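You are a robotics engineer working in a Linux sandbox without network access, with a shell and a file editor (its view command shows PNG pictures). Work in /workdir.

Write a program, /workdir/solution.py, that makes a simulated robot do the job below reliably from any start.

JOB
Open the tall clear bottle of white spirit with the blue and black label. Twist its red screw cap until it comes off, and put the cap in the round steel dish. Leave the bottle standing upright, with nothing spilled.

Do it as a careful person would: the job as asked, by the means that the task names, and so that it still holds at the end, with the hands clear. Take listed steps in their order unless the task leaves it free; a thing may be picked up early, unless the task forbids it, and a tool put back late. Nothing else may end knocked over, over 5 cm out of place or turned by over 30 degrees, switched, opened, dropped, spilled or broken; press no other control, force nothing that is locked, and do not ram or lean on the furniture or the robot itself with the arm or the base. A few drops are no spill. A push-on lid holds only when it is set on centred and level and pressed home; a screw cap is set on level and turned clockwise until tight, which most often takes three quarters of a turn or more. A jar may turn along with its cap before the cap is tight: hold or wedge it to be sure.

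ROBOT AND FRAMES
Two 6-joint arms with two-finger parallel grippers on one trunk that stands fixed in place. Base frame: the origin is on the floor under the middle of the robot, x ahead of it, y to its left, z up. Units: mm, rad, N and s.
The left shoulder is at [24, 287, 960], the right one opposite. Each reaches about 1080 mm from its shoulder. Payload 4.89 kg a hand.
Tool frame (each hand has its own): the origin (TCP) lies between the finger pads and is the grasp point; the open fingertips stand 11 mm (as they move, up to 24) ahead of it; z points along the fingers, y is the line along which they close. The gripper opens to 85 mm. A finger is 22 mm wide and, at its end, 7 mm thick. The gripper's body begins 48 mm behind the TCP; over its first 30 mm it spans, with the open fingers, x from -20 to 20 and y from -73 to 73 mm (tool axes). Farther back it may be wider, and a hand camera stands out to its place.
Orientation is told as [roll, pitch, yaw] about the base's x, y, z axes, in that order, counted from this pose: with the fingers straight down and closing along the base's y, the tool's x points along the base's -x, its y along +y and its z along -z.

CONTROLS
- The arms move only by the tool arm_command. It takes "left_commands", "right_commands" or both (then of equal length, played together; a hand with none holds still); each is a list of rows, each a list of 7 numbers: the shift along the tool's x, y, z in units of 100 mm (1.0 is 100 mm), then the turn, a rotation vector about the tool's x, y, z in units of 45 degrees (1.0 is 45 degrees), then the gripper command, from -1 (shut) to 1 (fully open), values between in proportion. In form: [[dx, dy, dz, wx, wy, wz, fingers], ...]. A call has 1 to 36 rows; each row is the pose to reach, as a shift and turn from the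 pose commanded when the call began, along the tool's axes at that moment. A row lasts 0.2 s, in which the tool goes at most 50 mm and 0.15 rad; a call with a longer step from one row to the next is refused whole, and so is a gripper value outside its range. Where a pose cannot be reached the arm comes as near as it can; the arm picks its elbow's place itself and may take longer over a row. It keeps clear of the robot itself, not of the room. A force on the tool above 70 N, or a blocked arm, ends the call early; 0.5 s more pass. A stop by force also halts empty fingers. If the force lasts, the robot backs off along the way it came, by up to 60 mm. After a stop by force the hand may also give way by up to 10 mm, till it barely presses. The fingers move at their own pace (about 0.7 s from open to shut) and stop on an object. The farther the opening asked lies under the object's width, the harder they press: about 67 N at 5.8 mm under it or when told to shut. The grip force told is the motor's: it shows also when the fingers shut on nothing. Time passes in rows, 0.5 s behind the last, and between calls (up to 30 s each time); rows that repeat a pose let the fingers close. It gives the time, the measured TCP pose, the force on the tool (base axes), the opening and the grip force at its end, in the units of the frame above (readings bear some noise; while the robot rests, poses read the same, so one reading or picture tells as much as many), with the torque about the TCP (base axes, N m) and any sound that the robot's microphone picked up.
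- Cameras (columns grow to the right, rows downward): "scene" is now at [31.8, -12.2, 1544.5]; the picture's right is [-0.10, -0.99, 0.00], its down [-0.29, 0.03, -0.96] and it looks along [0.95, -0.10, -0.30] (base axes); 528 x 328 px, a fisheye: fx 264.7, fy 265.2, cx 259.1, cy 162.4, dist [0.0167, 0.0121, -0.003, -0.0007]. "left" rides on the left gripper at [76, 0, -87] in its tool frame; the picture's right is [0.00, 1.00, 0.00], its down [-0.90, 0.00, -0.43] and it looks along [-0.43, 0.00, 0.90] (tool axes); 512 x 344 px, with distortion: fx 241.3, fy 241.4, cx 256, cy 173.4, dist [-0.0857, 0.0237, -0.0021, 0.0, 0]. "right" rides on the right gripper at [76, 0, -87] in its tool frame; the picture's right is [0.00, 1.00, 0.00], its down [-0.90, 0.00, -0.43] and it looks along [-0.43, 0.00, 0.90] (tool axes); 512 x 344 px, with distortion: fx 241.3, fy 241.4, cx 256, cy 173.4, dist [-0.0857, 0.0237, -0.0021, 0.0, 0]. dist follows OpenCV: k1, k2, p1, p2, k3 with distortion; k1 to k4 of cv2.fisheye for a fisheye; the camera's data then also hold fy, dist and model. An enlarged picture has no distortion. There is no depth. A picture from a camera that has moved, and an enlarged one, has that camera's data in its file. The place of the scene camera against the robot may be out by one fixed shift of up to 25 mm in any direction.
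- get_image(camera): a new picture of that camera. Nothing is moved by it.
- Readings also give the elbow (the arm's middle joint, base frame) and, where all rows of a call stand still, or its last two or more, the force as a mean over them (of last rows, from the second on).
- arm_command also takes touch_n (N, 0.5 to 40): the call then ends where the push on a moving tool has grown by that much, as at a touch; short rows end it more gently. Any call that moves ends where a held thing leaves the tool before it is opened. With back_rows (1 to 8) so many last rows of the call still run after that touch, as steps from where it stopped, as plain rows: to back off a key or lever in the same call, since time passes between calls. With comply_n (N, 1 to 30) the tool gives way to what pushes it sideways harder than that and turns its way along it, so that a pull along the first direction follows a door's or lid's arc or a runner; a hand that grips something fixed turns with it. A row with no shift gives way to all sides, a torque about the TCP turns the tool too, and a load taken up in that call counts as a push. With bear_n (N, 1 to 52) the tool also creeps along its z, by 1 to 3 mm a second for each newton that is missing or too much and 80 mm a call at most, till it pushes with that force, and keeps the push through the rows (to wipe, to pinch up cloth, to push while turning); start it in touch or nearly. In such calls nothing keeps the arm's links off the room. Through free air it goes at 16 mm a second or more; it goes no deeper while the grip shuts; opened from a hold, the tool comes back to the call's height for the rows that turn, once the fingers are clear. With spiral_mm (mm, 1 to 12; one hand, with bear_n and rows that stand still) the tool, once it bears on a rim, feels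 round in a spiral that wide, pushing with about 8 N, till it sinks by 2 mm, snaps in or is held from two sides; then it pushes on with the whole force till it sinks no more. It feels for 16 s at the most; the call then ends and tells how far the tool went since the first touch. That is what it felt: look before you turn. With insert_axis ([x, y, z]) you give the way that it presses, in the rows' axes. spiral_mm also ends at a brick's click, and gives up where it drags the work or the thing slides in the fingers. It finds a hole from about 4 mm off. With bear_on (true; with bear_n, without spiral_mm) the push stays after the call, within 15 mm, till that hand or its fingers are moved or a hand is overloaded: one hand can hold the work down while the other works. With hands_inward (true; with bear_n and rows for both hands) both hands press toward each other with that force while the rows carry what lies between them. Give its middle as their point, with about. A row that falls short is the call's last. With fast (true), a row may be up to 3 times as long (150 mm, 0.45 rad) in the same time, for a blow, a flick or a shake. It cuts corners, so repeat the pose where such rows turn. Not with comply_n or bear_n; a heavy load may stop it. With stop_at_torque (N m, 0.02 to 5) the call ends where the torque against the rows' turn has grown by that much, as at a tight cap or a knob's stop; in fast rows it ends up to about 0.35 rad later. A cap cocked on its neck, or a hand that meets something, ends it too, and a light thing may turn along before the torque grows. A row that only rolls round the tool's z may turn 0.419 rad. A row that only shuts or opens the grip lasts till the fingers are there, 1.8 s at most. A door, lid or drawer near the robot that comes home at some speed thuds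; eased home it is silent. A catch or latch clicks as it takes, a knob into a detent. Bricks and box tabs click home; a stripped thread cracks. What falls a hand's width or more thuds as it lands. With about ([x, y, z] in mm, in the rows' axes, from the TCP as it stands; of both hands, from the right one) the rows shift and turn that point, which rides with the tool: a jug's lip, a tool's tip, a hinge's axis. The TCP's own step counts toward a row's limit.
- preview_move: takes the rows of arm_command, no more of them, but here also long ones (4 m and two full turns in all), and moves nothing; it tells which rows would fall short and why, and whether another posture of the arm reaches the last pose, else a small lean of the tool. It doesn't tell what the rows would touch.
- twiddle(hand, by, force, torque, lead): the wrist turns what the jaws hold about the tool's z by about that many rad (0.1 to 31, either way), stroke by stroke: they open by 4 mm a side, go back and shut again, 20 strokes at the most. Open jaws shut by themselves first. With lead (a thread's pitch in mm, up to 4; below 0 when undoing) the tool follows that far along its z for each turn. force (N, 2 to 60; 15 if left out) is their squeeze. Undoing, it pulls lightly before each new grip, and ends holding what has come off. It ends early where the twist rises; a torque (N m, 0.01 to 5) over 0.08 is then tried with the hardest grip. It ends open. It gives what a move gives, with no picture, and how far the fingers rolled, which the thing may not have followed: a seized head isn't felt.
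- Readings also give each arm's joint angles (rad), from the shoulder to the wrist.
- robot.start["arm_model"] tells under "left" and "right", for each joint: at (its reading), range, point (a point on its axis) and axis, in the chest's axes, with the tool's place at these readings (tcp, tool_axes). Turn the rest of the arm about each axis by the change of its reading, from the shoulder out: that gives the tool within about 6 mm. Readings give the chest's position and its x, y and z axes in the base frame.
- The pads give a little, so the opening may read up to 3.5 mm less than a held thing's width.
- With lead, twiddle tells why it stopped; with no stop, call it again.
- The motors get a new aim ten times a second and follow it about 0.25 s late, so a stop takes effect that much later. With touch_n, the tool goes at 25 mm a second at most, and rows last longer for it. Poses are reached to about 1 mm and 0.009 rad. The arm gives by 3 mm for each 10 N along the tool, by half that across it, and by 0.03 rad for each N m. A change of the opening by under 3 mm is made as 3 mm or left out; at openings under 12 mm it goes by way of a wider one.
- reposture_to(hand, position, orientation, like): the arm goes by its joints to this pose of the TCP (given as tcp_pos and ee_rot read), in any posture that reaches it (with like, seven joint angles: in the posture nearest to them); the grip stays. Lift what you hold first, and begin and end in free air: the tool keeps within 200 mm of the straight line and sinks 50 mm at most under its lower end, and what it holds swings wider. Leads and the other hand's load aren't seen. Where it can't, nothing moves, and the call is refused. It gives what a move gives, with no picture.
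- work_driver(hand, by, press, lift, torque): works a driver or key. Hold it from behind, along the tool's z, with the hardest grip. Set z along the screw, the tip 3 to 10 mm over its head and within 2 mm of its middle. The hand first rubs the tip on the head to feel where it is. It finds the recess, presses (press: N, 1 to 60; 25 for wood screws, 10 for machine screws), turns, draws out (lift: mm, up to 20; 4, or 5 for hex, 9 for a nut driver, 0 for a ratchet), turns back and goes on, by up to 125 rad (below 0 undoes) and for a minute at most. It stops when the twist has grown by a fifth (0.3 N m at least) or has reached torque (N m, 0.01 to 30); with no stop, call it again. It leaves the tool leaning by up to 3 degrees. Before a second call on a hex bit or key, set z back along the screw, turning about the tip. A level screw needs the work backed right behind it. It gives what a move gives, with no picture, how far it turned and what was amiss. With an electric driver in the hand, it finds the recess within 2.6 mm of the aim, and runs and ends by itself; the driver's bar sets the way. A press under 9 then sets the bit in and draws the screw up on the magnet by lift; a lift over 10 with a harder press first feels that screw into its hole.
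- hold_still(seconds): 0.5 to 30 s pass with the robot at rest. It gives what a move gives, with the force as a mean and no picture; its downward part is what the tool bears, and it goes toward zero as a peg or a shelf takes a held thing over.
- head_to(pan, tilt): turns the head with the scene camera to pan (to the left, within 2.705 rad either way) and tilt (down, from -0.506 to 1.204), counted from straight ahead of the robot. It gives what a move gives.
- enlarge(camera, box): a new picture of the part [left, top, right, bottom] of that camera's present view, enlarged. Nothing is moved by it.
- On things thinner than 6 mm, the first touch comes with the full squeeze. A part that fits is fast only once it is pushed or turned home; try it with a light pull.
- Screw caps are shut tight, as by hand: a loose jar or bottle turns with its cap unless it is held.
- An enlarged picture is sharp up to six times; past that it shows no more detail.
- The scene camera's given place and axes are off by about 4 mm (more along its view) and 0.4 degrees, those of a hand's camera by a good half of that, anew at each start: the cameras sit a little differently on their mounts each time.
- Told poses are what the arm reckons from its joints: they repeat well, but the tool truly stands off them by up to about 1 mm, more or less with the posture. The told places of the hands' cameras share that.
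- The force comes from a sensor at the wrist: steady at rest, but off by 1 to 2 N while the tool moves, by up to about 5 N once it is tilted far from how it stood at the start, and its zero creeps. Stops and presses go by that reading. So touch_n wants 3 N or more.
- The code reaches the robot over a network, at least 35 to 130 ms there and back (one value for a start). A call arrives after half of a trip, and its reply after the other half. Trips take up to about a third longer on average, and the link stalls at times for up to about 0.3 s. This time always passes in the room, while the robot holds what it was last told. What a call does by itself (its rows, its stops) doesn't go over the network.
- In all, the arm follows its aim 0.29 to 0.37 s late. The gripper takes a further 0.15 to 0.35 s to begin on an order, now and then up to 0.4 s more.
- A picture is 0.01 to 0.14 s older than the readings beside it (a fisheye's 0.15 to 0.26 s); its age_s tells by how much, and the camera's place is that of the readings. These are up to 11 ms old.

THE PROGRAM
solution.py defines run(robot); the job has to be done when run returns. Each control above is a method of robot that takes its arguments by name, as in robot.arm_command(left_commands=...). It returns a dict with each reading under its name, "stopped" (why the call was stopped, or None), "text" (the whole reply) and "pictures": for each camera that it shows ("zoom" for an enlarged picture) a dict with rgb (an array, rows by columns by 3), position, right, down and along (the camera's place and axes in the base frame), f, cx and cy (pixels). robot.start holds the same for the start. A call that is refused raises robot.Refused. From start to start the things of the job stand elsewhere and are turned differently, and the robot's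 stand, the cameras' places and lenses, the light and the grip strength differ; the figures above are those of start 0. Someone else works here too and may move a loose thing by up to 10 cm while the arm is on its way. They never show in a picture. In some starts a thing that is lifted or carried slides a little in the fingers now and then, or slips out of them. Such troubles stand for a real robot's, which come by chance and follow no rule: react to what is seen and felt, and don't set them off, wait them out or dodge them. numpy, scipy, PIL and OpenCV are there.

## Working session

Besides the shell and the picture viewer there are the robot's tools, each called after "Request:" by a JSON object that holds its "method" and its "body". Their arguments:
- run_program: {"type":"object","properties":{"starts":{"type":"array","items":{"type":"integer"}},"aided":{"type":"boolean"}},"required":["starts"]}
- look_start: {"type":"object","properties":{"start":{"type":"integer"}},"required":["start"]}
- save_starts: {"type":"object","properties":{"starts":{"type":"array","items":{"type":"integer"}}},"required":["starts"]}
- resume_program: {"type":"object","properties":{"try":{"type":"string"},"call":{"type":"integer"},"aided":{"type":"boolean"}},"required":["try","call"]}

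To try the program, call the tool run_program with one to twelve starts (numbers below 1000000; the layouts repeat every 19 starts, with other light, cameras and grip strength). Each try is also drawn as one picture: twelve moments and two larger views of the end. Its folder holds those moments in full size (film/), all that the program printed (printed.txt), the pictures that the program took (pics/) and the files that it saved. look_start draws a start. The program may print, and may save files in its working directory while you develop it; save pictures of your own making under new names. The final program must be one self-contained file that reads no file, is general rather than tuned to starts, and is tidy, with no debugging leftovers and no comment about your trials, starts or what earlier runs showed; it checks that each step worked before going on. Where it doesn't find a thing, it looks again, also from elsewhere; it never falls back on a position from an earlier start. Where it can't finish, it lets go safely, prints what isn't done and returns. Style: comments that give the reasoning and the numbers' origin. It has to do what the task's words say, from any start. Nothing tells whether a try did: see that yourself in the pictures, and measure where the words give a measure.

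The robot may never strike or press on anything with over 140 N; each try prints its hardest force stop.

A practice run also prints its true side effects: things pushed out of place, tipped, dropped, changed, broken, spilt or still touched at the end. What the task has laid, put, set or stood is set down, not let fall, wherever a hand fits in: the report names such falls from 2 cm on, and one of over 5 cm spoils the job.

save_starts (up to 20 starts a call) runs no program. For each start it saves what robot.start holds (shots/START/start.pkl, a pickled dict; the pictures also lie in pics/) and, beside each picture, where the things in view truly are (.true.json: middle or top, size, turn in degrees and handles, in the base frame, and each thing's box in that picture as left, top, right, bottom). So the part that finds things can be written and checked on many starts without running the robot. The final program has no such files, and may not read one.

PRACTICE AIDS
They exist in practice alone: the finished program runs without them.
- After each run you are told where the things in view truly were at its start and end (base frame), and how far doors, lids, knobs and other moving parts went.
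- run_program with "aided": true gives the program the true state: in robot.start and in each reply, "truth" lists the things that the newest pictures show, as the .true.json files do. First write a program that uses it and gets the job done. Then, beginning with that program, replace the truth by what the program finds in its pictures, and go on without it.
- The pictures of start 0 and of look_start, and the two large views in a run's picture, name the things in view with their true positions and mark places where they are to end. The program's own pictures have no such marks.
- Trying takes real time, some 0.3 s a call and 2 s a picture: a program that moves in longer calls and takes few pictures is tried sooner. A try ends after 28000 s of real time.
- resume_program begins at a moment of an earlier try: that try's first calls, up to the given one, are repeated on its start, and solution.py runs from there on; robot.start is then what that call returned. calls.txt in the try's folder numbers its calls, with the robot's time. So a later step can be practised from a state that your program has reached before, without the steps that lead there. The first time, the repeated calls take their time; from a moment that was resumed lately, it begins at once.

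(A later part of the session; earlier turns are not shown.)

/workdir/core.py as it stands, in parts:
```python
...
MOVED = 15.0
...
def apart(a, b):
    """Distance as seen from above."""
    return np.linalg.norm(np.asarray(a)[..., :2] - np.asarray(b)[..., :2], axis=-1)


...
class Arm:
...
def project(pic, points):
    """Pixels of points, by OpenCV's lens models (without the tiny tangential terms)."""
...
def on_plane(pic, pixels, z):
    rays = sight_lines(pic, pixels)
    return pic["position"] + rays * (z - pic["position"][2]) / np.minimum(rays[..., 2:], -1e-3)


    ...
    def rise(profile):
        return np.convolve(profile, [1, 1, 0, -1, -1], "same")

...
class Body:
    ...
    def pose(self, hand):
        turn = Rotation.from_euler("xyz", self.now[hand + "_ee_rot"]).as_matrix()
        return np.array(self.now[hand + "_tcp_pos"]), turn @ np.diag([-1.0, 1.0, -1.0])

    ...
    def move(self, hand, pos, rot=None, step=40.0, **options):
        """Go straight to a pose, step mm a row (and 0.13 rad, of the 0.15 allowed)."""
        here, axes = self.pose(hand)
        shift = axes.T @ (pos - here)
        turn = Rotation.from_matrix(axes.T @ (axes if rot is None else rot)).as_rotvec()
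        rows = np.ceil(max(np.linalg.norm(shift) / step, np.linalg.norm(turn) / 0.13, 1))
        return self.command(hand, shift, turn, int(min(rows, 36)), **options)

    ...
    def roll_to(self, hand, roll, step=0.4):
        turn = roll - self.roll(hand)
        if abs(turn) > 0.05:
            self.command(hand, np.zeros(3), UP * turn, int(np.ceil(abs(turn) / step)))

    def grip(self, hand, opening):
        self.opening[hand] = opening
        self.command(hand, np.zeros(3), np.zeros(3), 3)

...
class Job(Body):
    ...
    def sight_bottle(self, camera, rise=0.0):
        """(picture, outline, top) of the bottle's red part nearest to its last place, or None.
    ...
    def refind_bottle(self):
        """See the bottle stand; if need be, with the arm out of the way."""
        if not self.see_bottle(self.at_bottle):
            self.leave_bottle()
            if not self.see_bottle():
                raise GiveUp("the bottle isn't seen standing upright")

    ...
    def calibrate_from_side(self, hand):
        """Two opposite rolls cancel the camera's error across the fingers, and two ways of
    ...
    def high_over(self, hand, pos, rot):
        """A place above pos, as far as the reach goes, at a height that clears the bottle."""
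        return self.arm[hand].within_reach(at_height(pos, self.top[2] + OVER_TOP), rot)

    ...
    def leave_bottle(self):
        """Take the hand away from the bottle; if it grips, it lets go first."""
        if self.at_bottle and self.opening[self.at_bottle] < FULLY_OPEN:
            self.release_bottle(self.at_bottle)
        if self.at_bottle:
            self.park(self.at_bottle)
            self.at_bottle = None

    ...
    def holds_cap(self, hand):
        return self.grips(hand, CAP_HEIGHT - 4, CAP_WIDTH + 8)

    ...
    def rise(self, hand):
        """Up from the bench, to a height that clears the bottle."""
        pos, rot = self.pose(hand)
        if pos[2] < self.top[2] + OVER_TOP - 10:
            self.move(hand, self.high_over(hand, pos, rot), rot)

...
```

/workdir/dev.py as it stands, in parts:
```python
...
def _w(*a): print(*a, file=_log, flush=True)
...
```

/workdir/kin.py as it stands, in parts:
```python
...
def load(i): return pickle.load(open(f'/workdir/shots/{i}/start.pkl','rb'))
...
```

```bash
cd /workdir && sed -n 820,1300p core.py; echo ------; cat dev.py
```

```text
        """Whether the carried bottle's top is off its place by more than 6 degrees give."""
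        seen = self.sight_bottle("scene", CARRY_HEIGHT)
        return seen is not None and apart(seen[2], self.top) > 12

    def carry_bottle(self, hand, goal):
        """Carry the gripped bottle toward goal, set it down and let go. A change of the load
        stops the hand. If the bottle has slid or leans in the fingers, the carry ends
        there, and the caller takes it anew."""
        self.move(hand, self.pose(hand)[0] + CARRY_HEIGHT * UP, step=4)
        stops = 0
        while stops < 3 and apart(self.top, goal) > 3 and self.bears_bottle(hand) and not self.leans_in_hand():
            rim, before = self.rim, self.top
            if self.see_dish("scene") and apart(self.rim, rim) > MOVED:
                break
            way = self.ways(hand)[1](goal)
            further = way[(apart(way, self.top) > 55) & (apart(way, goal) > 20)]
            stage = further[0] if len(further) else goal
            went = self.move(hand, *self.hold_pose(hand, stage, rise=CARRY_HEIGHT), step=5, touch_n=4)
            pos, rot = self.pose(hand)
            self.top = at_height(pos + 2 * rot[:, 2], self.top[2])
            stops += not went or apart(self.top, before) < 3
        self.release_bottle(hand)

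    def release_bottle(self, hand):
        """Lower the bottle till the bench takes its weight, open, back off and see it stand."""
        for _ in range(3):
            self.move(hand, at_height(self.pose(hand)[0], self.bench + HOLD_HEIGHT - 4), step=2, touch_n=4)
            if not self.bears_bottle(hand):
                break
        self.grip(hand, FULLY_OPEN)
        self.back_off(hand, 140)
        self.refind_bottle()

    def hold_for_opening(self):
        """Get the bottle to a spot that the twister reaches, and hold it. Gives the holder.
        After a carry it is gripped afresh, so that it stands square on the bench."""
        for _ in range(14):
            self.see_dish("scene")
            hand, spot = self.plan()
            in_place = apart(self.top, spot) < 1
            if self.take_bottle(hand):
                if in_place:
                    return hand
                self.carry_bottle(hand, spot)
        raise GiveUp("got no hold of the bottle")

    def return_bottle(self, hands=OTHER):
        """Put the bottle back where it stood, with one of these hands, and take that away."""
        for _ in range(20):
            self.see_dish("scene")
            goal, hand = self.home_spot(), self.at_bottle
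            gripping = hand is not None and self.holds_bottle(hand)
            if apart(self.top, goal) < MOVED:
                self.leave_bottle()
                if apart(self.top, goal) < 2 * MOVED:
                    return
                continue
            near_first = sorted(hands, key=lambda h: (h != hand, -self.hold_slack(h, goal)))
            hand = next((h for h in near_first if self.can_hold(h, self.top) and self.can_hold(h, goal)), None)
            if hand is None:
                hand = next((h for h in near_first if self.can_hold(h, self.top)), None)
                if hand is None or OTHER[hand] not in hands or not self.can_hold(OTHER[hand], goal):
                    break
                goal = self.handover_spot(hand, OTHER[hand])
            if (gripping and hand == self.at_bottle) or self.take_bottle(hand):
                self.carry_bottle(hand, goal)
        raise GiveUp("the bottle can't be put back")

    def home_spot(self):
        """The bottle's own place, or the nearest one that is free of the dish, and that leaves
        a hand's room round a loose cap."""
        def clear(places):
            by_cap = self.loose_cap is None or apart(places, self.loose_cap) > 150
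            return by_cap & (apart(places, self.rim) > DISH_RADIUS + BOTTLE_RADIUS + 8)

        if clear(self.home):
            return self.home
        crowding, free = self.crowding()
        free &= clear(CELLS) & (self.can_hold("left", CELLS) | self.can_hold("right", CELLS))
        cost = apart(CELLS, self.home) + 0.2 * apart(CELLS, self.top) + crowding
        return at_height(CELLS[free][cost[free].argmin()], self.top[2])

    # ---- handling the cap

    def holds_cap(self, hand):
        return self.grips(hand, CAP_HEIGHT - 4, CAP_WIDTH + 8)

    def take_cap(self, hand):
        """Measure the cap from above, come down round it and shut the fingers."""
        heading = self.arm[hand].heading(self.top)
        self.go(hand, self.top + OVER_TOP * UP, tool_axes(heading))
        for _ in range(3):
            if self.calibrate_from_above(hand):
                rot = tool_axes(heading, roll=WOUND_UP)
                self.go(hand, self.top + 25 * UP, rot, step=10)
                if self.move(hand, self.top + (CAP_GRIP - CAP_HEIGHT) * UP, rot, step=5, touch_n=6):
                    self.grip(hand, 0.0)
                    if self.grips(hand, CAP_WIDTH - 4, CAP_WIDTH + 3):
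                        return
                    self.grip(hand, FULLY_OPEN)
                self.go(hand, self.top + OVER_TOP * UP, rot, step=10)
        raise GiveUp("got no hold of the cap")

    def unscrew(self, hand):
        """Twist the cap till it is off, and lift it clear of the neck."""
        # The seal gives within 0.5 rad. If the torque (0.05 N m on a loose cap) is still there
        # after that, the bottle turns in the holder, which then needs its firmest safe grip.
        for opening in (HOLD_OPENING, HOLD_OPENING - 3):
            if opening != self.opening[OTHER[hand]]:
                self.grip(OTHER[hand], opening)
            self.roll_to(hand, self.roll(hand) - 0.8, step=0.08)
            if abs(self.now[hand + "_moment"][2]) < 0.3:
                break
        else:
            raise GiveUp("the cap doesn't come loose")
        if opening != HOLD_OPENING:
            self.grip(OTHER[hand], HOLD_OPENING)

        # The thread is about one turn long. Only a cap that is off rises without a pull.
        for _ in range(3):
            self.now = self.robot.twiddle(hand=hand, by=-9.0, force=30.0, torque=1.5, lead=-THREAD_PITCH)
            if not self.holds_cap(hand):
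                self.grip(hand, 0.0)
            pos, rot = self.pose(hand)
            rose = self.move(hand, at_height(pos, self.top[2] + OVER_TOP), rot, step=4, touch_n=8)
            if rose or not self.holds_cap(hand):
                return
            self.move(hand, pos, rot, step=4, touch_n=8)
        raise GiveUp("the cap doesn't come off")

    def open_bottle(self, hand):
        """Get the cap off. If the fingers come away empty, see whether it still sits there."""
        for _ in range(3):
            self.take_cap(hand)
            self.unscrew(hand)
            if not self.holds_cap(hand):
                self.grip(hand, FULLY_OPEN)
                self.go(hand, self.top + OVER_TOP * UP)
                caps = loose_caps(self.look(hand, self.top, 60), self.top[2] - CAP_HEIGHT + 5)
                if any(apart(cap, self.top) < MOVED for cap in caps):
                    continue
            self.shape = OPEN_SHAPE
            return
        raise GiveUp("the cap stays on the neck")

    def obstacles(self):
        balls = [bottle_balls(self.top)]
        if self.at_bottle:
            balls.append(self.arm[self.at_bottle].balls(*self.pose(self.at_bottle)))
        return np.concatenate(balls)

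    def best_pose(self, hand, place, play=0.0):
        """The roomiest bench pose at place, or within play of it, and its room (None, and no
        room, if it is out of reach). Close to the dish's wall, the fingers close along it."""
        outward = at_height(place - self.rim, 0.0)
        to_wall = abs(np.linalg.norm(outward) - DISH_RADIUS)
        best = np.inf, None, -np.inf
        for aside in (np.zeros(3), *(play * CIRCLE[::8] if play else ())):
            for pose in self.bench_poses(hand, place + aside):
                lean, roll, _, rot = pose
                room = self.room_for(hand, pose, self.obstacles())
                cost = (lack(room, 30) + 0.3 * aside.any() + 3 * lean + 0.02 * abs(roll - self.roll(hand))
                        + 0.05 * abs(rot[:, 1] @ outward) * (to_wall < 60))
                best = min(best, (cost, pose, room), key=lambda option: option[0])
        return best[1:]

    def pose_with_room(self, hand, place, play=0.0):
        """A bench pose at place that nothing is in the way of. To make room, first the holder
        leaves, and then the bottle is put back or aside."""
        pose, room = self.best_pose(hand, place, play)
        if pose and room < 10:
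            self.leave_bottle()
            pose, room = self.best_pose(hand, place, play)
        if pose and room < 10:
            self.move(hand, self.arm[hand].within_reach(self.pose(hand)[0] + 50 * UP, self.pose(hand)[1]))
            self.return_bottle([OTHER[hand]] if self.holds_cap(hand) else OTHER)
            pose, room = self.best_pose(hand, place, play)
        return pose if room > 0 else None

    def rise(self, hand):
        """Up from the bench, to a height that clears the bottle."""
        pos, rot = self.pose(hand)
        if pos[2] < self.top[2] + OVER_TOP - 10:
            self.move(hand, self.high_over(hand, pos, rot), rot)

    def travel(self, hand, pose):
        """Go over a bench pose, at a height that clears the bottle."""
        _, roll, pos, rot = pose
        self.rise(hand)
        self.roll_to(hand, roll)
        self.move(hand, self.high_over(hand, pos, rot), rot)

    def withdraw(self, hand):
        self.rise(hand)
        self.park(hand)
        self.grip(hand, FULLY_OPEN)

    def put_cap(self, hand):
        """Set the held cap down in the dish, and see it there. False if it is lost."""
        for _ in range(6):
            self.see_dish("scene")
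            pose = self.pose_with_room(hand, self.rim, play=20)  # the flat floor is that much wider
            if pose is None:
                raise GiveUp("the hand can't get to the dish")
            pos, rot, planned = *pose[2:], self.rim
            self.travel(hand, pose)
            if not self.see_dish(hand):
                self.leave_bottle()
                if not (self.see_dish(hand) or self.see_dish("scene") or self.find_dish()):
                    raise GiveUp("the dish isn't seen any more")
            if self.holds_cap(hand) and apart(self.rim, planned) < MOVED:
                # A last look from 80 mm, where the cap is still well over the rim.
                pos, planned = pos + self.rim - planned, self.rim
                self.move(hand, pos - 80 * rot[:, 2], rot)
                self.see_dish(hand)
            if not self.holds_cap(hand):
                return False
            if apart(self.rim, planned) < MOVED:
                self.set_cap_down(hand, pos, rot)
                return self.cap_in_dish(hand)
        raise GiveUp("the dish doesn't stay in one place")

    def set_cap_down(self, hand, pos, rot):
        """Feel for the ground over the last 20 mm, and only then open."""
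        self.move(hand, pos - 20 * rot[:, 2], rot, step=15)
        self.move(hand, pos + 20 * rot[:, 2], rot, step=3, touch_n=4)
        self.grip(hand, LOOSE_ROUND_CAP)
        self.move(hand, pos - 80 * rot[:, 2], rot, step=20)

    def find_cap(self, camera, near):
        """The place of the loose cap close to near, or None."""
        found = [cap for cap in self.caps_in_view(camera, near, 110) if apart(cap, near) < 100]
        return min(found, key=lambda cap: apart(cap, near), default=None)

    def cap_in_dish(self, camera):
        self.see_dish(camera)
        cap = self.find_cap(camera, self.rim)
        return cap is not None and apart(cap, self.rim) < DISH_RADIUS - 15

    def search_cap(self):
        """The place of a cap that got away, or None. If the scene camera doesn't show it, the
        hands look from above, into the dish and behind the bottle."""
        def nearest_new(caps):
            new = [cap for cap in caps if all(apart(cap, red) > 30 for red in self.other_reds)]
            return min(new, key=lambda cap: apart(cap, self.top), default=None)

        self.leave_bottle()
        found = nearest_new(self.scan_for_caps())
        for place in (self.rim, self.top):
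            for hand in sorted(OTHER, key=lambda h: apart(place, self.arm[h].shoulder)):
                if found is None:
                    yaw = self.arm[hand].bearing(place)
                    rot = tool_axes(yaw)
                    self.go(hand, self.high_over(hand, place - 60 * level(yaw), rot), rot)
                    found = nearest_new(self.caps_in_view(hand, place + 60 * level(yaw), 400))
                    self.park(hand)
        return found

    def pick_up_cap(self):
        """Pick up the loose cap, with a hand that reaches the dish too. Gives it, or None."""
        hands = [hand for hand in OTHER if self.bench_poses(hand, self.loose_cap) and self.bench_poses(hand, self.rim)]
        if not hands:
            return None
        hand = min(hands, key=lambda h: apart(self.loose_cap, self.arm[h].shoulder))
        for _ in range(4):
            pose = self.pose_with_room(hand, self.loose_cap)
            if pose is None:
                break
            pos, rot, planned = *pose[2:], self.loose_cap
            self.grip(hand, LOOSE_ROUND_CAP)
            self.travel(hand, pose)
            self.move(hand, pos - 80 * rot[:, 2], rot)
            self.loose_cap = self.find_cap(hand, planned)
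            if self.loose_cap is None:
                break
            if apart(self.loose_cap, planned) < MOVED:
                pos = at_height(self.loose_cap, pos[2])
                self.move(hand, pos - 45 * rot[:, 2], rot, step=15)
                if not self.move(hand, pos, rot, step=3, touch_n=4):
                    self.move(hand, self.pose(hand)[0] - 4 * rot[:, 2], rot)  # shutting fingers grow longer
                self.grip(hand, 0.0)
                self.move(hand, pos - 80 * rot[:, 2], rot, step=15)
                if self.holds_cap(hand):
                    self.loose_cap = None
                    return hand
            self.rise(hand)
        self.withdraw(hand)
        return None

    def deliver_cap(self, hand):
        """Get the cap into the dish, picking it up again if it slips out. True once it is in."""
        for _ in range(5):
            if hand:
                placed = self.holds_cap(hand) and self.put_cap(hand)
                self.withdraw(hand)
                if placed:
                    return True
            self.loose_cap = self.search_cap()
            if self.loose_cap is None:
                return False
            hand = self.pick_up_cap()
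        return self.loose_cap is not None and apart(self.loose_cap, self.rim) < DISH_RADIUS - 15

    # ---- the whole job

    def do(self):
        self.survey()
        self.measure_scene()
        twister = OTHER[self.hold_for_opening()]
        self.open_bottle(twister)
        self.to_do.remove(NOT_OPEN)
        if self.deliver_cap(twister):
            self.to_do.remove(NOT_IN_DISH)
            self.loose_cap = None
        self.return_bottle()

    def let_go(self):
        """Set down what is held and take the hands away, as far as that goes."""
        for hand in OTHER:
            with suppress(GiveUp, self.robot.Refused):
                if hand == self.at_bottle or self.top is None:
                    continue
                if self.shape is OPEN_SHAPE and self.holds_cap(hand):
                    self.lay_cap_aside(hand)
                self.grip(hand, FULLY_OPEN)
                self.withdraw(hand)
        with suppress(GiveUp, self.robot.Refused):
            self.leave_bottle()

    def lay_cap_aside(self, hand):
        spots = CELLS[(self.crowding()[0] == 0) & (apart(CELLS, self.top) > 150)]
        for spot in sorted(spots, key=lambda spot: apart(spot, self.arm[hand].shoulder))[:50:5]:
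            pose, room = self.best_pose(hand, at_height(spot, self.bench))
            if room > 10:
                self.travel(hand, pose)
                self.set_cap_down(hand, *pose[2:])
                return


def run(robot):
    job = Job(robot)
    try:
        job.do()
    except (GiveUp, robot.Refused) as reason:
        job.let_go()
        job.to_do.append(str(reason))
    if job.home is not None and apart(job.top, job.home) > 50:
        job.to_do.append("the bottle isn't back in its place")
    if job.to_do:
        print(f"Not done: {'; '.join(job.to_do)}.")
    else:
        print("Done: the cap is in the dish, and the open bottle stands in its place.")
------


# ================= development wrapper (not part of the final program)
import functools as _ft, pickle as _pk, time as _tm
np.set_printoptions(precision=1, suppress=True, linewidth=220)
_log = open('log.txt', 'w'); _T = {}; _J = []; _pics = []
def _w(*a): print(*a, file=_log, flush=True)
class _Spy:
    def __init__(s, r): s.r = r; s.start = r.start; s.Refused = r.Refused; s.n = 0
    def __getattr__(s, name):
        def f(**kw):
            s.n += 1
            out = getattr(s.r, name)(**kw)
            t = out.get('truth')
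            for x in (t['things'] if isinstance(t, dict) else t or []):
                o = _T.get(x['name'])
                if o and x['name'] != 'lid' and np.linalg.norm(np.subtract(o['centre'], x['centre'])) > 20 and min(_J[0].opening.values()) != HOLD_OPENING and HOLD_OPENING not in _J[0].opening.values():
                    _w('#%d JUMP(%s) -> %s' % (s.n, x['name'], str(np.subtract(x['centre'], o['centre'])).replace(' ', '_')))
                _T[x['name']] = x
            if name == 'enlarge':
                _pics.append((s.n, kw['camera'], out['pictures']['zoom'], {k: v for k, v in _T.items() if k in ('lid', 'white spirit bottle', 'steel parts dish')}, {k: v.copy() for k, v in _J[0].camera_shift.items()}))
            if name in ('arm_command', 'twiddle'):
                h = kw.get('hand') or ('left' if 'left_commands' in kw else 'right')
                ex = [l for l in out['text'].split('\n') if 'joints allow' not in l and not l.startswith(('left_', 'right_', 'time_s', 'chest', 'head'))]
                _w('    #%d %.1f %s %s' % (s.n, out['time_s'], name[:3], h[0]), out[h + '_tcp_pos'], 'F', out[h + '_force'], 'Mz', out[h + '_moment'][2], 'w', out[h + '_gripper_width'], out[h + '_finger_force'], 'q', out[h + '_joint angles'][3], out[h + '_joint angles'][6], [e.replace('the force on the tool changed by as much as was asked; the commanded pose', 'TOUCH')[:90] for e in ex] or '')
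            return out
        return f
def _short(v):
    if isinstance(v, dict): return 'pic'
    if isinstance(v, (tuple, list)): return '(' + ','.join(_short(x) for x in v) + ')'
    if isinstance(v, np.ndarray): return str(v) if v.size < 4 else 'arr'
    return '%.2f' % v if isinstance(v, float) else str(v)
def _wrap(name):
    g = getattr(Job, name)
    @_ft.wraps(g)
    def f(self, *a, **k):
        r = g(self, *a, **k); e = ''
        b, d = _T.get('white spirit bottle'), _T.get('steel parts dish')
        if 'dish' in name and self.rim is not None: e = 'score %.2f rim %s' % (_rs[0], self.rim) + (' err %s' % (self.rim[:2] - d['centre'][:2]) if d else '')
        elif self.top is not None: e = 'top %s' % self.top + (' err %s tilt %s yaw %s' % (self.top - b['centre'] - [0, 0, 125], b['tilt'], b['yaw']) if b else '')
        if name == 'calibrate': a = a[:1]
        if name in ('calibrate', 'measure_scene'): e += ' shift %s' % {c[0]: str(v) for c, v in self.camera_shift.items()}
        if name == 'take_bottle' and b and r: e += ' tcp-axis(tool) %s' % (self.pose(a[0])[1].T @ (self.pose(a[0])[0] - at_height(b['centre'], self.pose(a[0])[0][2])))
        if 'cap' in name and 'lid' in _T: e += ' lid %s %s' % (_T['lid']['centre'], _T['lid'].get('tilt'))
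        _w('#%d %s%s -> %s' % (self.robot.n, name, _short(a), _short(r)), e)
        return r
    setattr(Job, name, f)
for _n in ('find_bottle find_dish see_dish see_bottle refind_bottle calibrate measure_scene work_spot plan take_bottle carry_bottle release_bottle '
           'return_bottle open_bottle take_cap unscrew best_pose search_cap leans_in_hand put_cap find_cap cap_in_dish pick_up_cap grasp_loose_cap let_go').split():
    if hasattr(Job, _n): _wrap(_n)
_fr = find_rim
_rs = [0]
def find_rim(*a):
    r = _fr(*a); _rs[0] = r[1]; return r
_init = Job.__init__
def _i(self, robot): _J.append(self); _init(self, robot)
Job.__init__ = _i
_run = run
def run(robot):
    try: _run(_Spy(robot))
    finally:
        j = _J[0]; _pk.dump(dict(pics=_pics, edge=j.behind_edge, clutter=j.from_clutter), open('dev.pkl', 'wb'))
```

```bash
cd /workdir && ls runs | tail -15; ls runs/015_start100; cat sm.py; cat lg.sh; grep -h JUMP runs/*/log.txt | grep -v shim | sed 's/^#[0-9]* //' | cut -d' ' -f1-4 | sort | uniq -c | sort -rn | head -20
```

```text
014_start11
014_start15
014_start4
014_start7
014_start8
015_start100
015_start101
015_start102
015_start103
015_start104
015_start15
015_start33
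015_start35
015_start37
015_start47
calls.txt
dev.pkl
film
film.png
log.txt
pics
printed.txt
solution.py
import sys,glob,re,numpy as np
def nums(s): return [float(x) for x in re.findall(r'-?\d+\.?\d*',s)]
for d in sorted(glob.glob(f'runs/{sys.argv[1]}_start*'),key=lambda d:int(d.split('start')[1])):
    L=[re.sub(' +',' ',l).replace('[ ','[').replace(' ]',']').strip() for l in open(d+'/log.txt')]
    o=[]; de=[]
    for l in L:
        m=re.match(r'#(\d+) (\w+)\((.*?)\) -> (\S+)',l)
        if not m: continue
        n,f,a,r=m.groups(); e=re.search(r'err (\[.*?\])',l); e=e.group(1) if e else ''
        if f=='calibrate': o.append(f'cal{a[0]}{"" if r=="True" else "!"}{e}')
        if f=='take_bottle':
            t=re.search(r'tool\) (\[.*?\])',l); o.append('take'+a[0]+(('(%.0f)'%nums(t.group(1))[2] if t else '') if r=='True' else f'!#{n}'))
        if f=='carry_bottle': o.append('carry')
        if f=='leans_in_hand' and r=='True': o.append(f'LEAN#{n}')
        if f=='see_dish' and e: de.append(np.linalg.norm(nums(e)))
        if f=='see_bottle' and r=='False': o.append(f'blind#{n}')
        if f=='open_bottle': o.append('OPEN')
        if f=='put_cap': o.append(f'PUT={r[0]}'+(l[l.index(' lid'):] if ' lid' in l else ''))
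        if f in('search_cap','pick_up_cap','let_go','JUMP'): o.append(f'{f}{a[:9] if f=="JUMP" else ""}={r}#{n}')
    print(d[5:],' '.join(o),'| dish err %.0f'%max(de,default=0))
#!/bin/bash
# lg.sh RUN FROM TO : log lines between call numbers
awk -v a=${2:-0} -v b=${3:-9999} '{n=$1; sub("#","",n); if (n+0>=a && n+0<=b) print}' runs/$1/log.txt | sed -e 's/  */ /g' -e 's/\[ /[/g' -e 's/ \]/]/g' | cut -c1-${4:-170}
```

```bash
cd /workdir && cat > t12.py <<'E'
import glob,pickle,numpy as np
for f in sorted(glob.glob('runs/*/dev.pkl')):
    try: P=pickle.load(open(f,'rb'))['pics']
    except Exception as e: print(f,'bad'); continue
    d=[(p[0],p[3]['steel parts dish']['centre']) for p in P if len(p)>3 and 'steel parts dish' in p[3]]
    if not d: continue
    a=np.array([x[1] for x in d]); m=np.linalg.norm(a-a[0],axis=1)
    if m.max()>3: print(f,m.max(),d[np.argmax(m>3)][0])
print('done')
E
python3 t12.py; ls runs | wc -l; du -sh runs
```

```text
runs/013_start15/dev.pkl 19.4164878389476 107
done
50
2.8G	runs
```

```bash
cd /workdir && python3 - <<'E'
s=open('core.py').read()
old='''        for _ in range(4):
            before = self.sight_bottle("scene")
            if self.calibrate_from_side(hand):
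                self.leave_bottle()
                after = self.sight_bottle("scene")
                if before and after and apart(before[2], after[2]) < MOVED:
                    break
            self.refind_bottle()
'''
new='''        for _ in range(4):
            before = self.sight_bottle("scene")
            if self.calibrate_from_side(hand):
                self.leave_bottle()
                after = self.sight_bottle("scene")
                if before and after:
                    # Has it stood still? One camera tells range poorly, so compare at its height.
                    places = [on_plane(pic, project(pic, top), self.top[2]) for pic, _, top in (before, after)]
                    if apart(*places) < MOVED:
                        break
            self.refind_bottle()
'''
assert old in s
s=s.replace(old,new)
open('core.py','w').write(s)
E
cat > hook_drop.py <<'E'

# ---- test hook: the cap slips out on the way (fingers opened for a moment)
_travel = Job.travel
_dropped = []
def _trav(self, hand, pose):
    if not _dropped and self.holds_cap(hand):
        _dropped.append(1)
        import zlib
        share = (0.25, 0.4, 0.55, 0.7, 1.0)[int(abs(self.robot.start['left_tcp_pos'][0]) * 10) % 5]
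        _, roll, pos, rot = pose
        self.rise(hand); self.roll_to(hand, roll)
        here = self.pose(hand)[0]
        self.move(hand, here + share * (self.high_over(hand, pos, rot) - here), rot)
        _w('#%d DROP(%s) -> %s' % (self.robot.n, share, self.pose(hand)[0]))
        self.grip(hand, 50); self.grip(hand, 0.0)
    return _travel(self, hand, pose)
Job.travel = _trav
E
cat core.py dev.py hook_drop.py > solution.py; python3 -c "import solution" ; rm -f log.txt
```

```text
(no output)
```

Request:
{"method": "run_program", "body": {"starts": [37,100,1,2,3,4], "aided": true}}

```text
start 37: the program ran to its end; ended at 243 s after 220 calls; force stops 0; side effects: none; picture: runs/016_start37/film.png
truly, at the start (base frame, mm): white spirit bottle middle [914.0, -47.0, 921.0], turned 75.0 degrees; steel parts dish middle [868.0, -375.0, 821.0], turned 166.0 degrees
truly, at the end (base frame, mm): white spirit bottle middle [917.0, -46.0, 921.0], turned 71.0 degrees; steel parts dish middle [868.0, -375.0, 821.0], turned 166.0 degrees
truly, parts that move: spare bar clamp pad slides from -3 (shut) to 28 (open) mm: 0 at the start, 0 to 0 on the way, 0 at the end; spare bar clamp clutch lever turns from 0 (shut) to 14 (open) degrees: -0 at the start, -0 to -0 on the way, -0 at the end; spare bar clamp jaw slides from 30 (shut) to 325 (open) mm: 60 at the start, 60 to 60 on the way, 60 at the end; spare bar clamp screw handle turns from -432 (shut) to 4032 (open) degrees: 0 at the start, 0 to 0 on the way, 0 at the end; bar clamp screw handle turns from -432 (shut) to 4032 (open) degrees: 0 at the start, 0 to 0 on the way, 0 at the end; bar clamp clutch lever turns from 0 (shut) to 14 (open) degrees: -0 at the start, -0 to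 -0 on the way, -0 at the end; bar clamp pad slides from -3 (shut) to 28 (open) mm: 0 at the start, 0 to 0 on the way, 0 at the end; bar clamp jaw slides from 30 (shut) to 325 (open) mm: 122.5 at the start, 122.5 to 122.5 on the way, 122.5 at the end
Done: the cap is in the dish, and the open bottle stands in its place.

start 100: the program ran to its end; ended at 239 s after 187 calls; force stops 0; side effects: none; picture: runs/016_start100/film.png
truly, at the start (base frame, mm): white spirit bottle middle [998.0, -101.0, 921.0], turned -91.0 degrees; steel parts dish middle [810.0, -184.0, 821.0], turned 117.0 degrees
truly, at the end (base frame, mm): white spirit bottle middle [1002.0, -100.0, 921.0], turned -104.0 degrees; steel parts dish middle [810.0, -184.0, 821.0], turned 117.0 degrees
truly, parts that move: spare bar clamp pad slides from -3 (shut) to 28 (open) mm: 0 at the start, 0 to 0 on the way, 0 at the end; spare bar clamp jaw slides from 30 (shut) to 325 (open) mm: 60 at the start, 60 to 60 on the way, 60 at the end; spare bar clamp clutch lever turns from 0 (shut) to 14 (open) degrees: -0 at the start, -0 to -0 on the way, -0 at the end; bar clamp screw handle turns from -432 (shut) to 4032 (open) degrees: 0 at the start, 0 to 0 on the way, 0 at the end; bar clamp clutch lever turns from 0 (shut) to 14 (open) degrees: -0 at the start, -0 to -0 on the way, -0 at the end; bar clamp jaw slides from 30 (shut) to 325 (open) mm: 122.5 at the start, 122.5 to 122.5 on the way, 122.5 at the end; spare bar clamp screw handle turns from -432 (shut) to 4032 (open) degrees: 0 at the start, 0 to 0 on the way, 0 at the end; caliper slider slides from 0 (shut) to 150 (open) mm: 0 at the start, 0 to 0 on the way, 0 at the end
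Done: the cap is in the dish, and the open bottle stands in its place.

start 1: the program ran to its end; ended at 209 s after 182 calls; force stops 0; side effects: none; picture: runs/016_start1/film.png
truly, at the start (base frame, mm): white spirit bottle middle [848.0, 130.0, 921.0], turned -97.0 degrees; steel parts dish middle [823.0, -143.0, 821.0], turned -150.0 degrees
truly, at the end (base frame, mm): white spirit bottle middle [849.0, 129.0, 921.0], turned -96.0 degrees; steel parts dish middle [823.0, -143.0, 821.0], turned -150.0 degrees
truly, parts that move: spare bar clamp screw handle turns from -432 (shut) to 4032 (open) degrees: 0 at the start, 0 to 0 on the way, 0 at the end; spare bar clamp clutch lever turns from 0 (shut) to 14 (open) degrees: -0 at the start, -0 to -0 on the way, -0 at the end; spare bar clamp jaw slides from 30 (shut) to 325 (open) mm: 60 at the start, 60 to 60 on the way, 60 at the end; bar clamp screw handle turns from -432 (shut) to 4032 (open) degrees: 0 at the start, 0 to 0 on the way, 0 at the end; spare bar clamp pad slides from -3 (shut) to 28 (open) mm: 0 at the start, 0 to 0 on the way, 0 at the end; bar clamp pad slides from -3 (shut) to 28 (open) mm: 0 at the start, 0 to 0 on the way, 0 at the end; bar clamp clutch lever turns from 0 (shut) to 14 (open) degrees: -0 at the start, -0 to -0 on the way, -0 at the end; bar clamp jaw slides from 30 (shut) to 325 (open) mm: 122.5 at the start, 122.5 to 122.5 on the way, 122.5 at the end
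Done: the cap is in the dish, and the open bottle stands in its place.

start 2: the program ran to its end; ended at 285 s after 234 calls; force stops 0; side effects: none; picture: runs/016_start2/film.png
truly, at the start (base frame, mm): white spirit bottle middle [920.0, 48.0, 921.0], turned 71.0 degrees; steel parts dish middle [865.0, -221.0, 821.0], turned 180.0 degrees
truly, at the end (base frame, mm): white spirit bottle middle [923.0, 48.0, 921.0], turned 80.0 degrees; steel parts dish middle [865.0, -221.0, 821.0], turned 180.0 degrees
truly, parts that move: spare bar clamp screw handle turns from -432 (shut) to 4032 (open) degrees: 0 at the start, 0 to 0 on the way, 0 at the end; spare bar clamp pad slides from -3 (shut) to 28 (open) mm: 0 at the start, 0 to 0 on the way, 0 at the end; spare bar clamp clutch lever turns from 0 (shut) to 14 (open) degrees: -0 at the start, -0 to -0 on the way, -0 at the end; spare bar clamp jaw slides from 30 (shut) to 325 (open) mm: 60 at the start, 60 to 60 on the way, 60 at the end; bar clamp screw handle turns from -432 (shut) to 4032 (open) degrees: 0 at the start, 0 to 0 on the way, 0 at the end; caliper power button slides from 0 (shut) to 1 (open) mm: -0 at the start, -0 to -0 on the way, -0 at the end; caliper zero button slides from 0 (shut) to 1 (open) mm: -0 at the start, -0 to -0 on the way, -0 at the end; caliper slider slides from 0 (shut) to 150 (open) mm: 0 at the start, 0 to 0 on the way, 0 at the end
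Done: the cap is in the dish, and the open bottle stands in its place.

start 3: the program ran to its end; ended at 208 s after 169 calls; force stops 0; side effects: none; picture: runs/016_start3/film.png
truly, at the start (base frame, mm): white spirit bottle middle [858.0, 132.0, 921.0], turned 172.0 degrees; steel parts dish middle [794.0, -482.0, 821.0], turned 78.0 degrees
truly, at the end (base frame, mm): white spirit bottle middle [856.0, 132.0, 921.0], turned 174.0 degrees; steel parts dish middle [794.0, -482.0, 821.0], turned 78.0 degrees
truly, parts that move: spare bar clamp screw handle turns from -432 (shut) to 4032 (open) degrees: 0 at the start, 0 to 0 on the way, 0 at the end; spare bar clamp clutch lever turns from 0 (shut) to 14 (open) degrees: -0 at the start, -0 to -0 on the way, -0 at the end; spare bar clamp jaw slides from 30 (shut) to 325 (open) mm: 60 at the start, 60 to 60 on the way, 60 at the end; bar clamp screw handle turns from -432 (shut) to 4032 (open) degrees: 0 at the start, 0 to 0 on the way, 0 at the end; spare bar clamp pad slides from -3 (shut) to 28 (open) mm: 0 at the start, 0 to 0 on the way, 0 at the end; bar clamp pad slides from -3 (shut) to 28 (open) mm: 0 at the start, 0 to 0 on the way, 0 at the end
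Done: the cap is in the dish, and the open bottle stands in its place.

start 4: the program ran to its end; ended at 319 s after 291 calls; force stops 0; side effects: none; picture: runs/016_start4/film.png
truly, at the start (base frame, mm): white spirit bottle middle [909.0, -102.0, 921.0], turned -167.0 degrees; steel parts dish middle [748.0, 32.0, 821.0], turned 21.0 degrees
truly, at the end (base frame, mm): white spirit bottle middle [912.0, -101.0, 921.0], turned -174.0 degrees; steel parts dish middle [748.0, 32.0, 821.0], turned 21.0 degrees
truly, parts that move: spare bar clamp pad slides from -3 (shut) to 28 (open) mm: 0 at the start, 0 to 0 on the way, 0 at the end; spare bar clamp jaw slides from 30 (shut) to 325 (open) mm: 60 at the start, 60 to 60 on the way, 60 at the end; spare bar clamp clutch lever turns from 0 (shut) to 14 (open) degrees: -0 at the start, -0 to -0 on the way, -0 at the end; spare bar clamp screw handle turns from -432 (shut) to 4032 (open) degrees: 0 at the start, 0 to 0 on the way, 0 at the end; bar clamp screw handle turns from -432 (shut) to 4032 (open) degrees: 0 at the start, 0 to 0 on the way, 0 at the end; bar clamp jaw slides from 30 (shut) to 325 (open) mm: 122.5 at the start, 122.5 to 122.5 on the way, 122.5 at the end; bar clamp clutch lever turns from 0 (shut) to 14 (open) degrees: -0 at the start, -0 to -0 on the way, -0 at the end; bar clamp pad slides from -3 (shut) to 28 (open) mm: 0 at the start, 0 to 0 on the way, 0 at the end
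Done: the cap is in the dish, and the open bottle stands in its place.
```

```bash
cd /workdir && python3 sm.py 016; grep -h -A3 DROP runs/016_*/log.txt | grep -E 'DROP' ; for s in 37 100 1 2 3 4; do echo == $s; grep -E 'DROP|search_cap|pick_up|find_cap|put_cap|best_pose|cap_in' runs/016_start$s/log.txt | sed -e 's/  */ /g' | sed -e 's/top .*yaw [-0-9.]*//' | cut -c1-150; done
```

```text
016_start1 call[0.6 0.6 1.5] blind#48 blind#59 blind#61 takel(-4) carry takel(-2) calr[-0.1 0.3 0.5] OPEN PUT=F lid [827.0, -145.0, 825.0] 180 search_cap=[832.3#127 pick_up_cap=right#136 PUT=T lid [823.0, -147.0, 825.0] 180 takel(-2) carry | dish err 20
016_start2 call[0. -0.3 1.2] takel(-3) carry takel(-4) calr[-0.2 -0.7 0.2] OPEN PUT=F lid [821.0, -80.0, 817.0] 90 search_cap=[812.1#118 takel(-4) carry takel(-5) carry takel(-4) carry takel(-4) carry pick_up_cap=right#218 JUMPcard shim=[_25._-60.___0.]#225 JUMPcard shim=[-25.__60.___0.]#226 JUMPcard shim=[_25._-60.___0.]#226 JUMPcard shim=[-25.__60.___0.]#227 JUMPcard shim=[_25._-60.___0.]#227 JUMPcard shim=[-25.__60.___0.]#228 JUMPcard shim=[_25._-60.___0.]#228 JUMPcard shim=[-25.__60.___0.]#229 JUMPcard shim=[_25._-60.___0.]#229 JUMPcard shim=[-25.__60.___0.]#230 JUMPcard shim=[_25._-60.___0.]#230 PUT=T lid [862.0, -226.0, 831.0] 90 | dish err 7
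016_start3 call[0.3 -0.1 0.9] takel(-3) carry takel(1) calr[-0.5 -0.2 0.9] OPEN PUT=F lid [779.0, -149.0, 811.0] 0 search_cap=[773.9#114 pick_up_cap=right#123 JUMPcard shim=[_25._-60.___0.]#128 JUMPcard shim=[-25.__60.___0.]#129 JUMPcard shim=[_25._-60.___0.]#129 JUMPcard shim=[-25.__60.___0.]#130 JUMPcard shim=[_25._-60.___0.]#130 JUMPcard shim=[-25.__60.___0.]#131 JUMPcard shim=[_25._-60.___0.]#131 JUMPcard shim=[-25.__60.___0.]#132 JUMPcard shim=[_25._-60.___0.]#132 JUMPcard shim=[-25.__60.___0.]#133 JUMPcard shim=[_25._-60.___0.]#133 JUMPcard shim=[-25.__60.___0.]#134 JUMPcard shim=[_25._-60.___0.]#134 JUMPcard shim=[-25.__60.___0.]#135 JUMPcard shim=[_25._-60.___0.]#135 PUT=T lid [795.0, -484.0, 825.0] 0 takel(0) carry | dish err 12
016_start4 calr[0.6 -0.1 0.7] call[0.4 0.6 0.7] takel(-1) carry takel(-2) carry takel(-2) carry takel(-2) carry takel(-3) calr[1.4 -0.4 -0.3] OPEN PUT=F lid [798.0, -104.0, 820.0] 129 search_cap=[806.4#192 taker(-2) carry pick_up_cap=right#233 PUT=T lid [749.0, 32.0, 825.0] 180 taker(-4) carry taker(-4) carry | dish err 11
016_start37 calr[0.8 0.6 0.4] call[-0.1 0.1 0.4] takel(-2) carry blind#69 blind#80 blind#82 takel(-7) carry blind#91 blind#102 blind#104 takel(-7) carry takel(-4) calr[-0.1 0.1 -0.6] OPEN PUT=F lid [827.0, -173.0, 811.0] 0 search_cap=[819.#166 taker(-4) carry pick_up_cap=right#204 JUMPcard shim=[_25._-60.___0.]#209 JUMPcard shim=[-25.__60.___0.]#210 JUMPcard shim=[_25._-60.___0.]#210 JUMPcard shim=[-25.__60.___0.]#211 JUMPcard shim=[_25._-60.___0.]#211 JUMPcard shim=[-25.__60.___0.]#212 JUMPcard shim=[_25._-60.___0.]#212 JUMPcard shim=[-25.__60.___0.]#213 JUMPcard shim=[_25._-60.___0.]#213 JUMPcard shim=[-25.__60.___0.]#214 JUMPcard shim=[_25._-60.___0.]#214 JUMPcard shim=[-25.__60.___0.]#215 JUMPcard shim=[_25._-60.___0.]#215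 JUMPcard shim=[-25.__60.___0.]#216 JUMPcard shim=[_25._-60.___0.]#216 PUT=T lid [868.0, -375.0, 825.0] 0 JUMPcard shim=[-25.__60.___0.]#217 | dish err 6
016_start100 calr[0.1 0.1 1.2] call[0.7 0.9 1.2] takel(-2) carry takel(-6) calr[0.4 -0.5 0.2] OPEN PUT=F lid [807.0, -230.0, 831.0] 90 search_cap=[813.2#127 pick_up_cap=right#137 PUT=T lid [813.0, -183.0, 831.0] 90 taker(-5) carry | dish err 25
#109 DROP(0.55) -> [ 801.4  -86.7 1092.6]
#109 DROP(0.25) -> [ 787.6  -69.5 1091.8]
#97 DROP(0.25) -> [ 800.7  -85.3 1091.8]
#96 DROP(0.25) -> [ 783.  -145.6 1092.1]
#148 DROP(0.25) -> [ 826.7 -172.3 1091.2]
#179 DROP(0.25) -> [ 811.  -104.4 1091.4]
== 37
#147 best_pose(right,[ 864.4 -376. 842.4],20) -> ((0.00,-2.60,[ 864.4 -376. 840.4],arr),177.28) 
#148 DROP(0.25) -> [ 826.7 -172.3 1091.2]
#153 put_cap(right) -> False  lid [827.0, -173.0, 811.0] 0
#166 search_cap() -> [ 819. -171.5 800.4]  lid [827.0, -173.0, 811.0] 0
#166 best_pose(right,[ 819. -171.5 800.4],0.00) -> ((0.00,-0.65,[ 819. -171.5 826.4],arr),-23.96) 
#166 best_pose(right,[ 819. -171.5 800.4],0.00) -> ((0.00,-0.65,[ 819. -171.5 826.4],arr),-23.96) 
#195 best_pose(right,[ 819. -171.5 800.4],0.00) -> ((0.00,-0.65,[ 819. -171.5 826.4],arr),45.85) 
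#200 find_cap(right,[ 819. -171.5 800.4]) -> [ 826. -173.8 800.4]  lid [827.0, -173.0, 811.0] 0
#204 pick_up_cap() -> right  lid [827.0, -173.0, 892.0] 0
#205 best_pose(right,[ 865.4 -378. 842.4],20) -> ((0.00,-0.65,[ 865.4 -378. 840.4],arr),232.28) 
#216 find_cap(right,[ 868.4 -375. 842.4]) -> [ 867.8 -376.3 814.4]  lid [868.0, -375.0, 825.0] 0
#216 cap_in_dish(right) -> True score 0.87 rim [ 868.4 -375. 842.4] err [0.4 0. ] lid [868.0, -375.0, 825.0] 0
#216 put_cap(right) -> True  lid [868.0, -375.0, 825.0] 0
== 100
#108 best_pose(right,[ 809.3 -186. 843.2],20) -> ((0.00,-2.60,[ 809.3 -186. 841.2],arr),52.09) 
#109 DROP(0.25) -> [ 787.6 -69.5 1091.8]
#114 put_cap(right) -> False  lid [807.0, -230.0, 831.0] 90
#127 search_cap() -> [ 813.2 -231.3 801.2]  lid [807.0, -230.0, 831.0] 90
#127 best_pose(right,[ 813.2 -231.3 801.2],0.00) -> ((0.00,-1.30,[ 813.2 -231.3 841.2],arr),95.23) 
#132 find_cap(right,[ 813.2 -231.3 801.2]) -> [ 809.6 -233.3 815.2]  lid [807.0, -230.0, 831.0] 90
#137 pick_up_cap() -> right  lid [810.0, -230.0, 884.0] 86
#138 best_pose(right,[ 811.3 -187. 843.2],20) -> ((0.00,-1.30,[ 811.3 -187. 841.2],arr),51.48) 
#149 find_cap(right,[ 811.3 -184. 843.2]) -> [ 814.2 -183. 815.2]  lid [813.0, -183.0, 831.0] 90
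#149 cap_in_dish(right) -> True score 0.86 rim [ 811.3 -184. 843.2] err [1.3 0. ] lid [813.0, -183.0, 831.0] 90
#149 put_cap(right) -> True  lid [813.0, -183.0, 831.0] 90
== 1
#108 best_pose(right,[ 826.2 -146. 843.5],20) -> ((0.00,-2.60,[ 826.2 -146. 841.5],arr),44.57) 
#109 DROP(0.55) -> [ 801.4 -86.7 1092.6]
#114 put_cap(right) -> False  lid [827.0, -145.0, 825.0] 180
#127 search_cap() -> [ 832.3 -145.6 801.5]  lid [827.0, -145.0, 825.0] 180
#127 best_pose(right,[ 832.3 -145.6 801.5],0.00) -> ((0.00,-0.65,[ 832.3 -145.6 841.5],arr),32.90) 
#132 find_cap(right,[ 832.3 -145.6 801.5]) -> [ 826.9 -144.8 815.5]  lid [827.0, -145.0, 825.0] 180
#136 pick_up_cap() -> right  lid [827.0, -145.0, 904.0] 180
#137 best_pose(right,[ 824.2 -145. 843.5],20) -> ((0.00,-0.65,[ 824.2 -145. 841.5],arr),30.76) 
#148 find_cap(right,[ 824.2 -145. 843.5]) -> [ 822.7 -149.3 815.5]  lid [823.0, -147.0, 825.0] 180
#148 cap_in_dish(right) -> True score 0.89 rim [ 824.2 -145. 843.5] err [ 1.2 -2. ] lid [823.0, -147.0, 825.0] 180
#148 put_cap(right) -> True  lid [823.0, -147.0, 825.0] 180
== 2
#96 best_pose(right,[ 863. -219. 843.2],20) -> ((0.00,-2.60,[ 863. -219. 841.2],arr),95.48) 
#97 DROP(0.25) -> [ 800.7 -85.3 1091.8]
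#102 put_cap(right) -> False  lid [821.0, -80.0, 817.0] 90
#118 search_cap() -> [812.1 -73.2 801.2]  lid [821.0, -80.0, 817.0] 90
#118 best_pose(right,[812.1 -73.2 801.2],0.00) -> ((0.00,-1.30,[812.1 -73.2 827.2],arr),-37.50) 
#118 best_pose(right,[812.1 -73.2 801.2],0.00) -> ((0.00,-1.30,[812.1 -73.2 827.2],arr),-37.50) 
#209 best_pose(right,[812.1 -73.2 801.2],0.00) -> ((0.00,-0.65,[812.1 -73.2 827.2],arr),48.64) 
#214 find_cap(right,[812.1 -73.2 801.2]) -> [821.3 -79.8 801.2]  lid [821.0, -80.0, 817.0] 90
#218 pick_up_cap() -> right  lid [821.0, -81.0, 896.0] 90
#219 best_pose(right,[ 863. -219. 843.2],20) -> ((0.00,-0.65,[ 863. -219. 841.2],arr),170.44) 
#230 find_cap(right,[ 866. -222. 843.2]) -> [ 859.2 -229. 815.2]  lid [862.0, -226.0, 831.0] 90
#230 cap_in_dish(right) -> True score 0.90 rim [ 866. -222. 843.2] err [ 1. -1.] lid [862.0, -226.0, 831.0] 90
#230 put_cap(right) -> True  lid [862.0, -226.0, 831.0] 90
== 3
#95 best_pose(right,[ 794.9 -491. 842.9],20) -> ((0.00,-2.60,[ 794.9 -491. 840.9],arr),351.83) 
#96 DROP(0.25) -> [ 783. -145.6 1092.1]
#101 put_cap(right) -> False  lid [779.0, -149.0, 811.0] 0
#114 search_cap() -> [ 773.9 -152.6 800.9]  lid [779.0, -149.0, 811.0] 0
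#114 best_pose(right,[ 773.9 -152.6 800.9],0.00) -> ((0.00,-0.65,[ 773.9 -152.6 826.9],arr),22.74) 
#119 find_cap(right,[ 773.9 -152.6 800.9]) -> [ 778.1 -150.5 800.9]  lid [779.0, -149.0, 811.0] 0
#123 pick_up_cap() -> right  lid [779.0, -150.0, 892.0] 0
#124 best_pose(right,[ 793.9 -483. 842.9],20) -> ((0.00,-0.65,[ 793.9 -483. 840.9],arr),336.43) 
#135 find_cap(right,[ 793.9 -483. 842.9]) -> [ 793.8 -485.4 814.9]  lid [795.0, -484.0, 825.0] 0
#135 cap_in_dish(right) -> True score 0.85 rim [ 793.9 -483. 842.9] err [-0.1 -1. ] lid [795.0, -484.0, 825.0] 0
#135 put_cap(right) -> True  lid [795.0, -484.0, 825.0] 0
== 4
#173 best_pose(right,[747.7 33. 842.7],20) -> ((0.00,-2.60,[767.7 33. 840.7],arr),-36.62) 
#178 best_pose(right,[747.7 33. 842.7],20) -> ((0.00,-2.60,[747.7 33. 840.7],arr),57.70) 
#179 DROP(0.25) -> [ 811. -104.4 1091.4]
#184 put_cap(right) -> False  lid [798.0, -104.0, 820.0] 129
#192 search_cap() -> [ 806.4 -102.6 800.7]  lid [798.0, -104.0, 820.0] 129
#192 best_pose(right,[ 806.4 -102.6 800.7],0.00) -> ((0.00,-1.30,[ 806.4 -102.6 826.7],arr),-31.97) 
#192 best_pose(right,[ 806.4 -102.6 800.7],0.00) -> ((0.00,-1.30,[ 806.4 -102.6 826.7],arr),-31.97) 
#224 best_pose(right,[ 806.4 -102.6 800.7],0.00) -> ((0.00,-0.65,[ 806.4 -102.6 826.7],arr),50.20) 
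#229 find_cap(right,[ 806.4 -102.6 800.7]) -> [ 801.6 -103.3 800.7]  lid [801.0, -102.0, 811.0] 180
#233 pick_up_cap() -> right  lid [802.0, -103.0, 891.0] 180
#234 best_pose(right,[749.7 32. 842.7],20) -> ((0.00,-0.65,[749.7 32. 840.7],arr),129.12) 
#245 find_cap(right,[749.7 32. 842.7]) -> [750.3 31.9 814.7]  lid [749.0, 32.0, 825.0] 180
#245 cap_in_dish(right) -> True score 0.85 rim [749.7 32. 842.7] err [1.7 0. ] lid [749.0, 32.0, 825.0] 180
#245 put_cap(right) -> True  lid [749.0, 32.0, 825.0] 180
```

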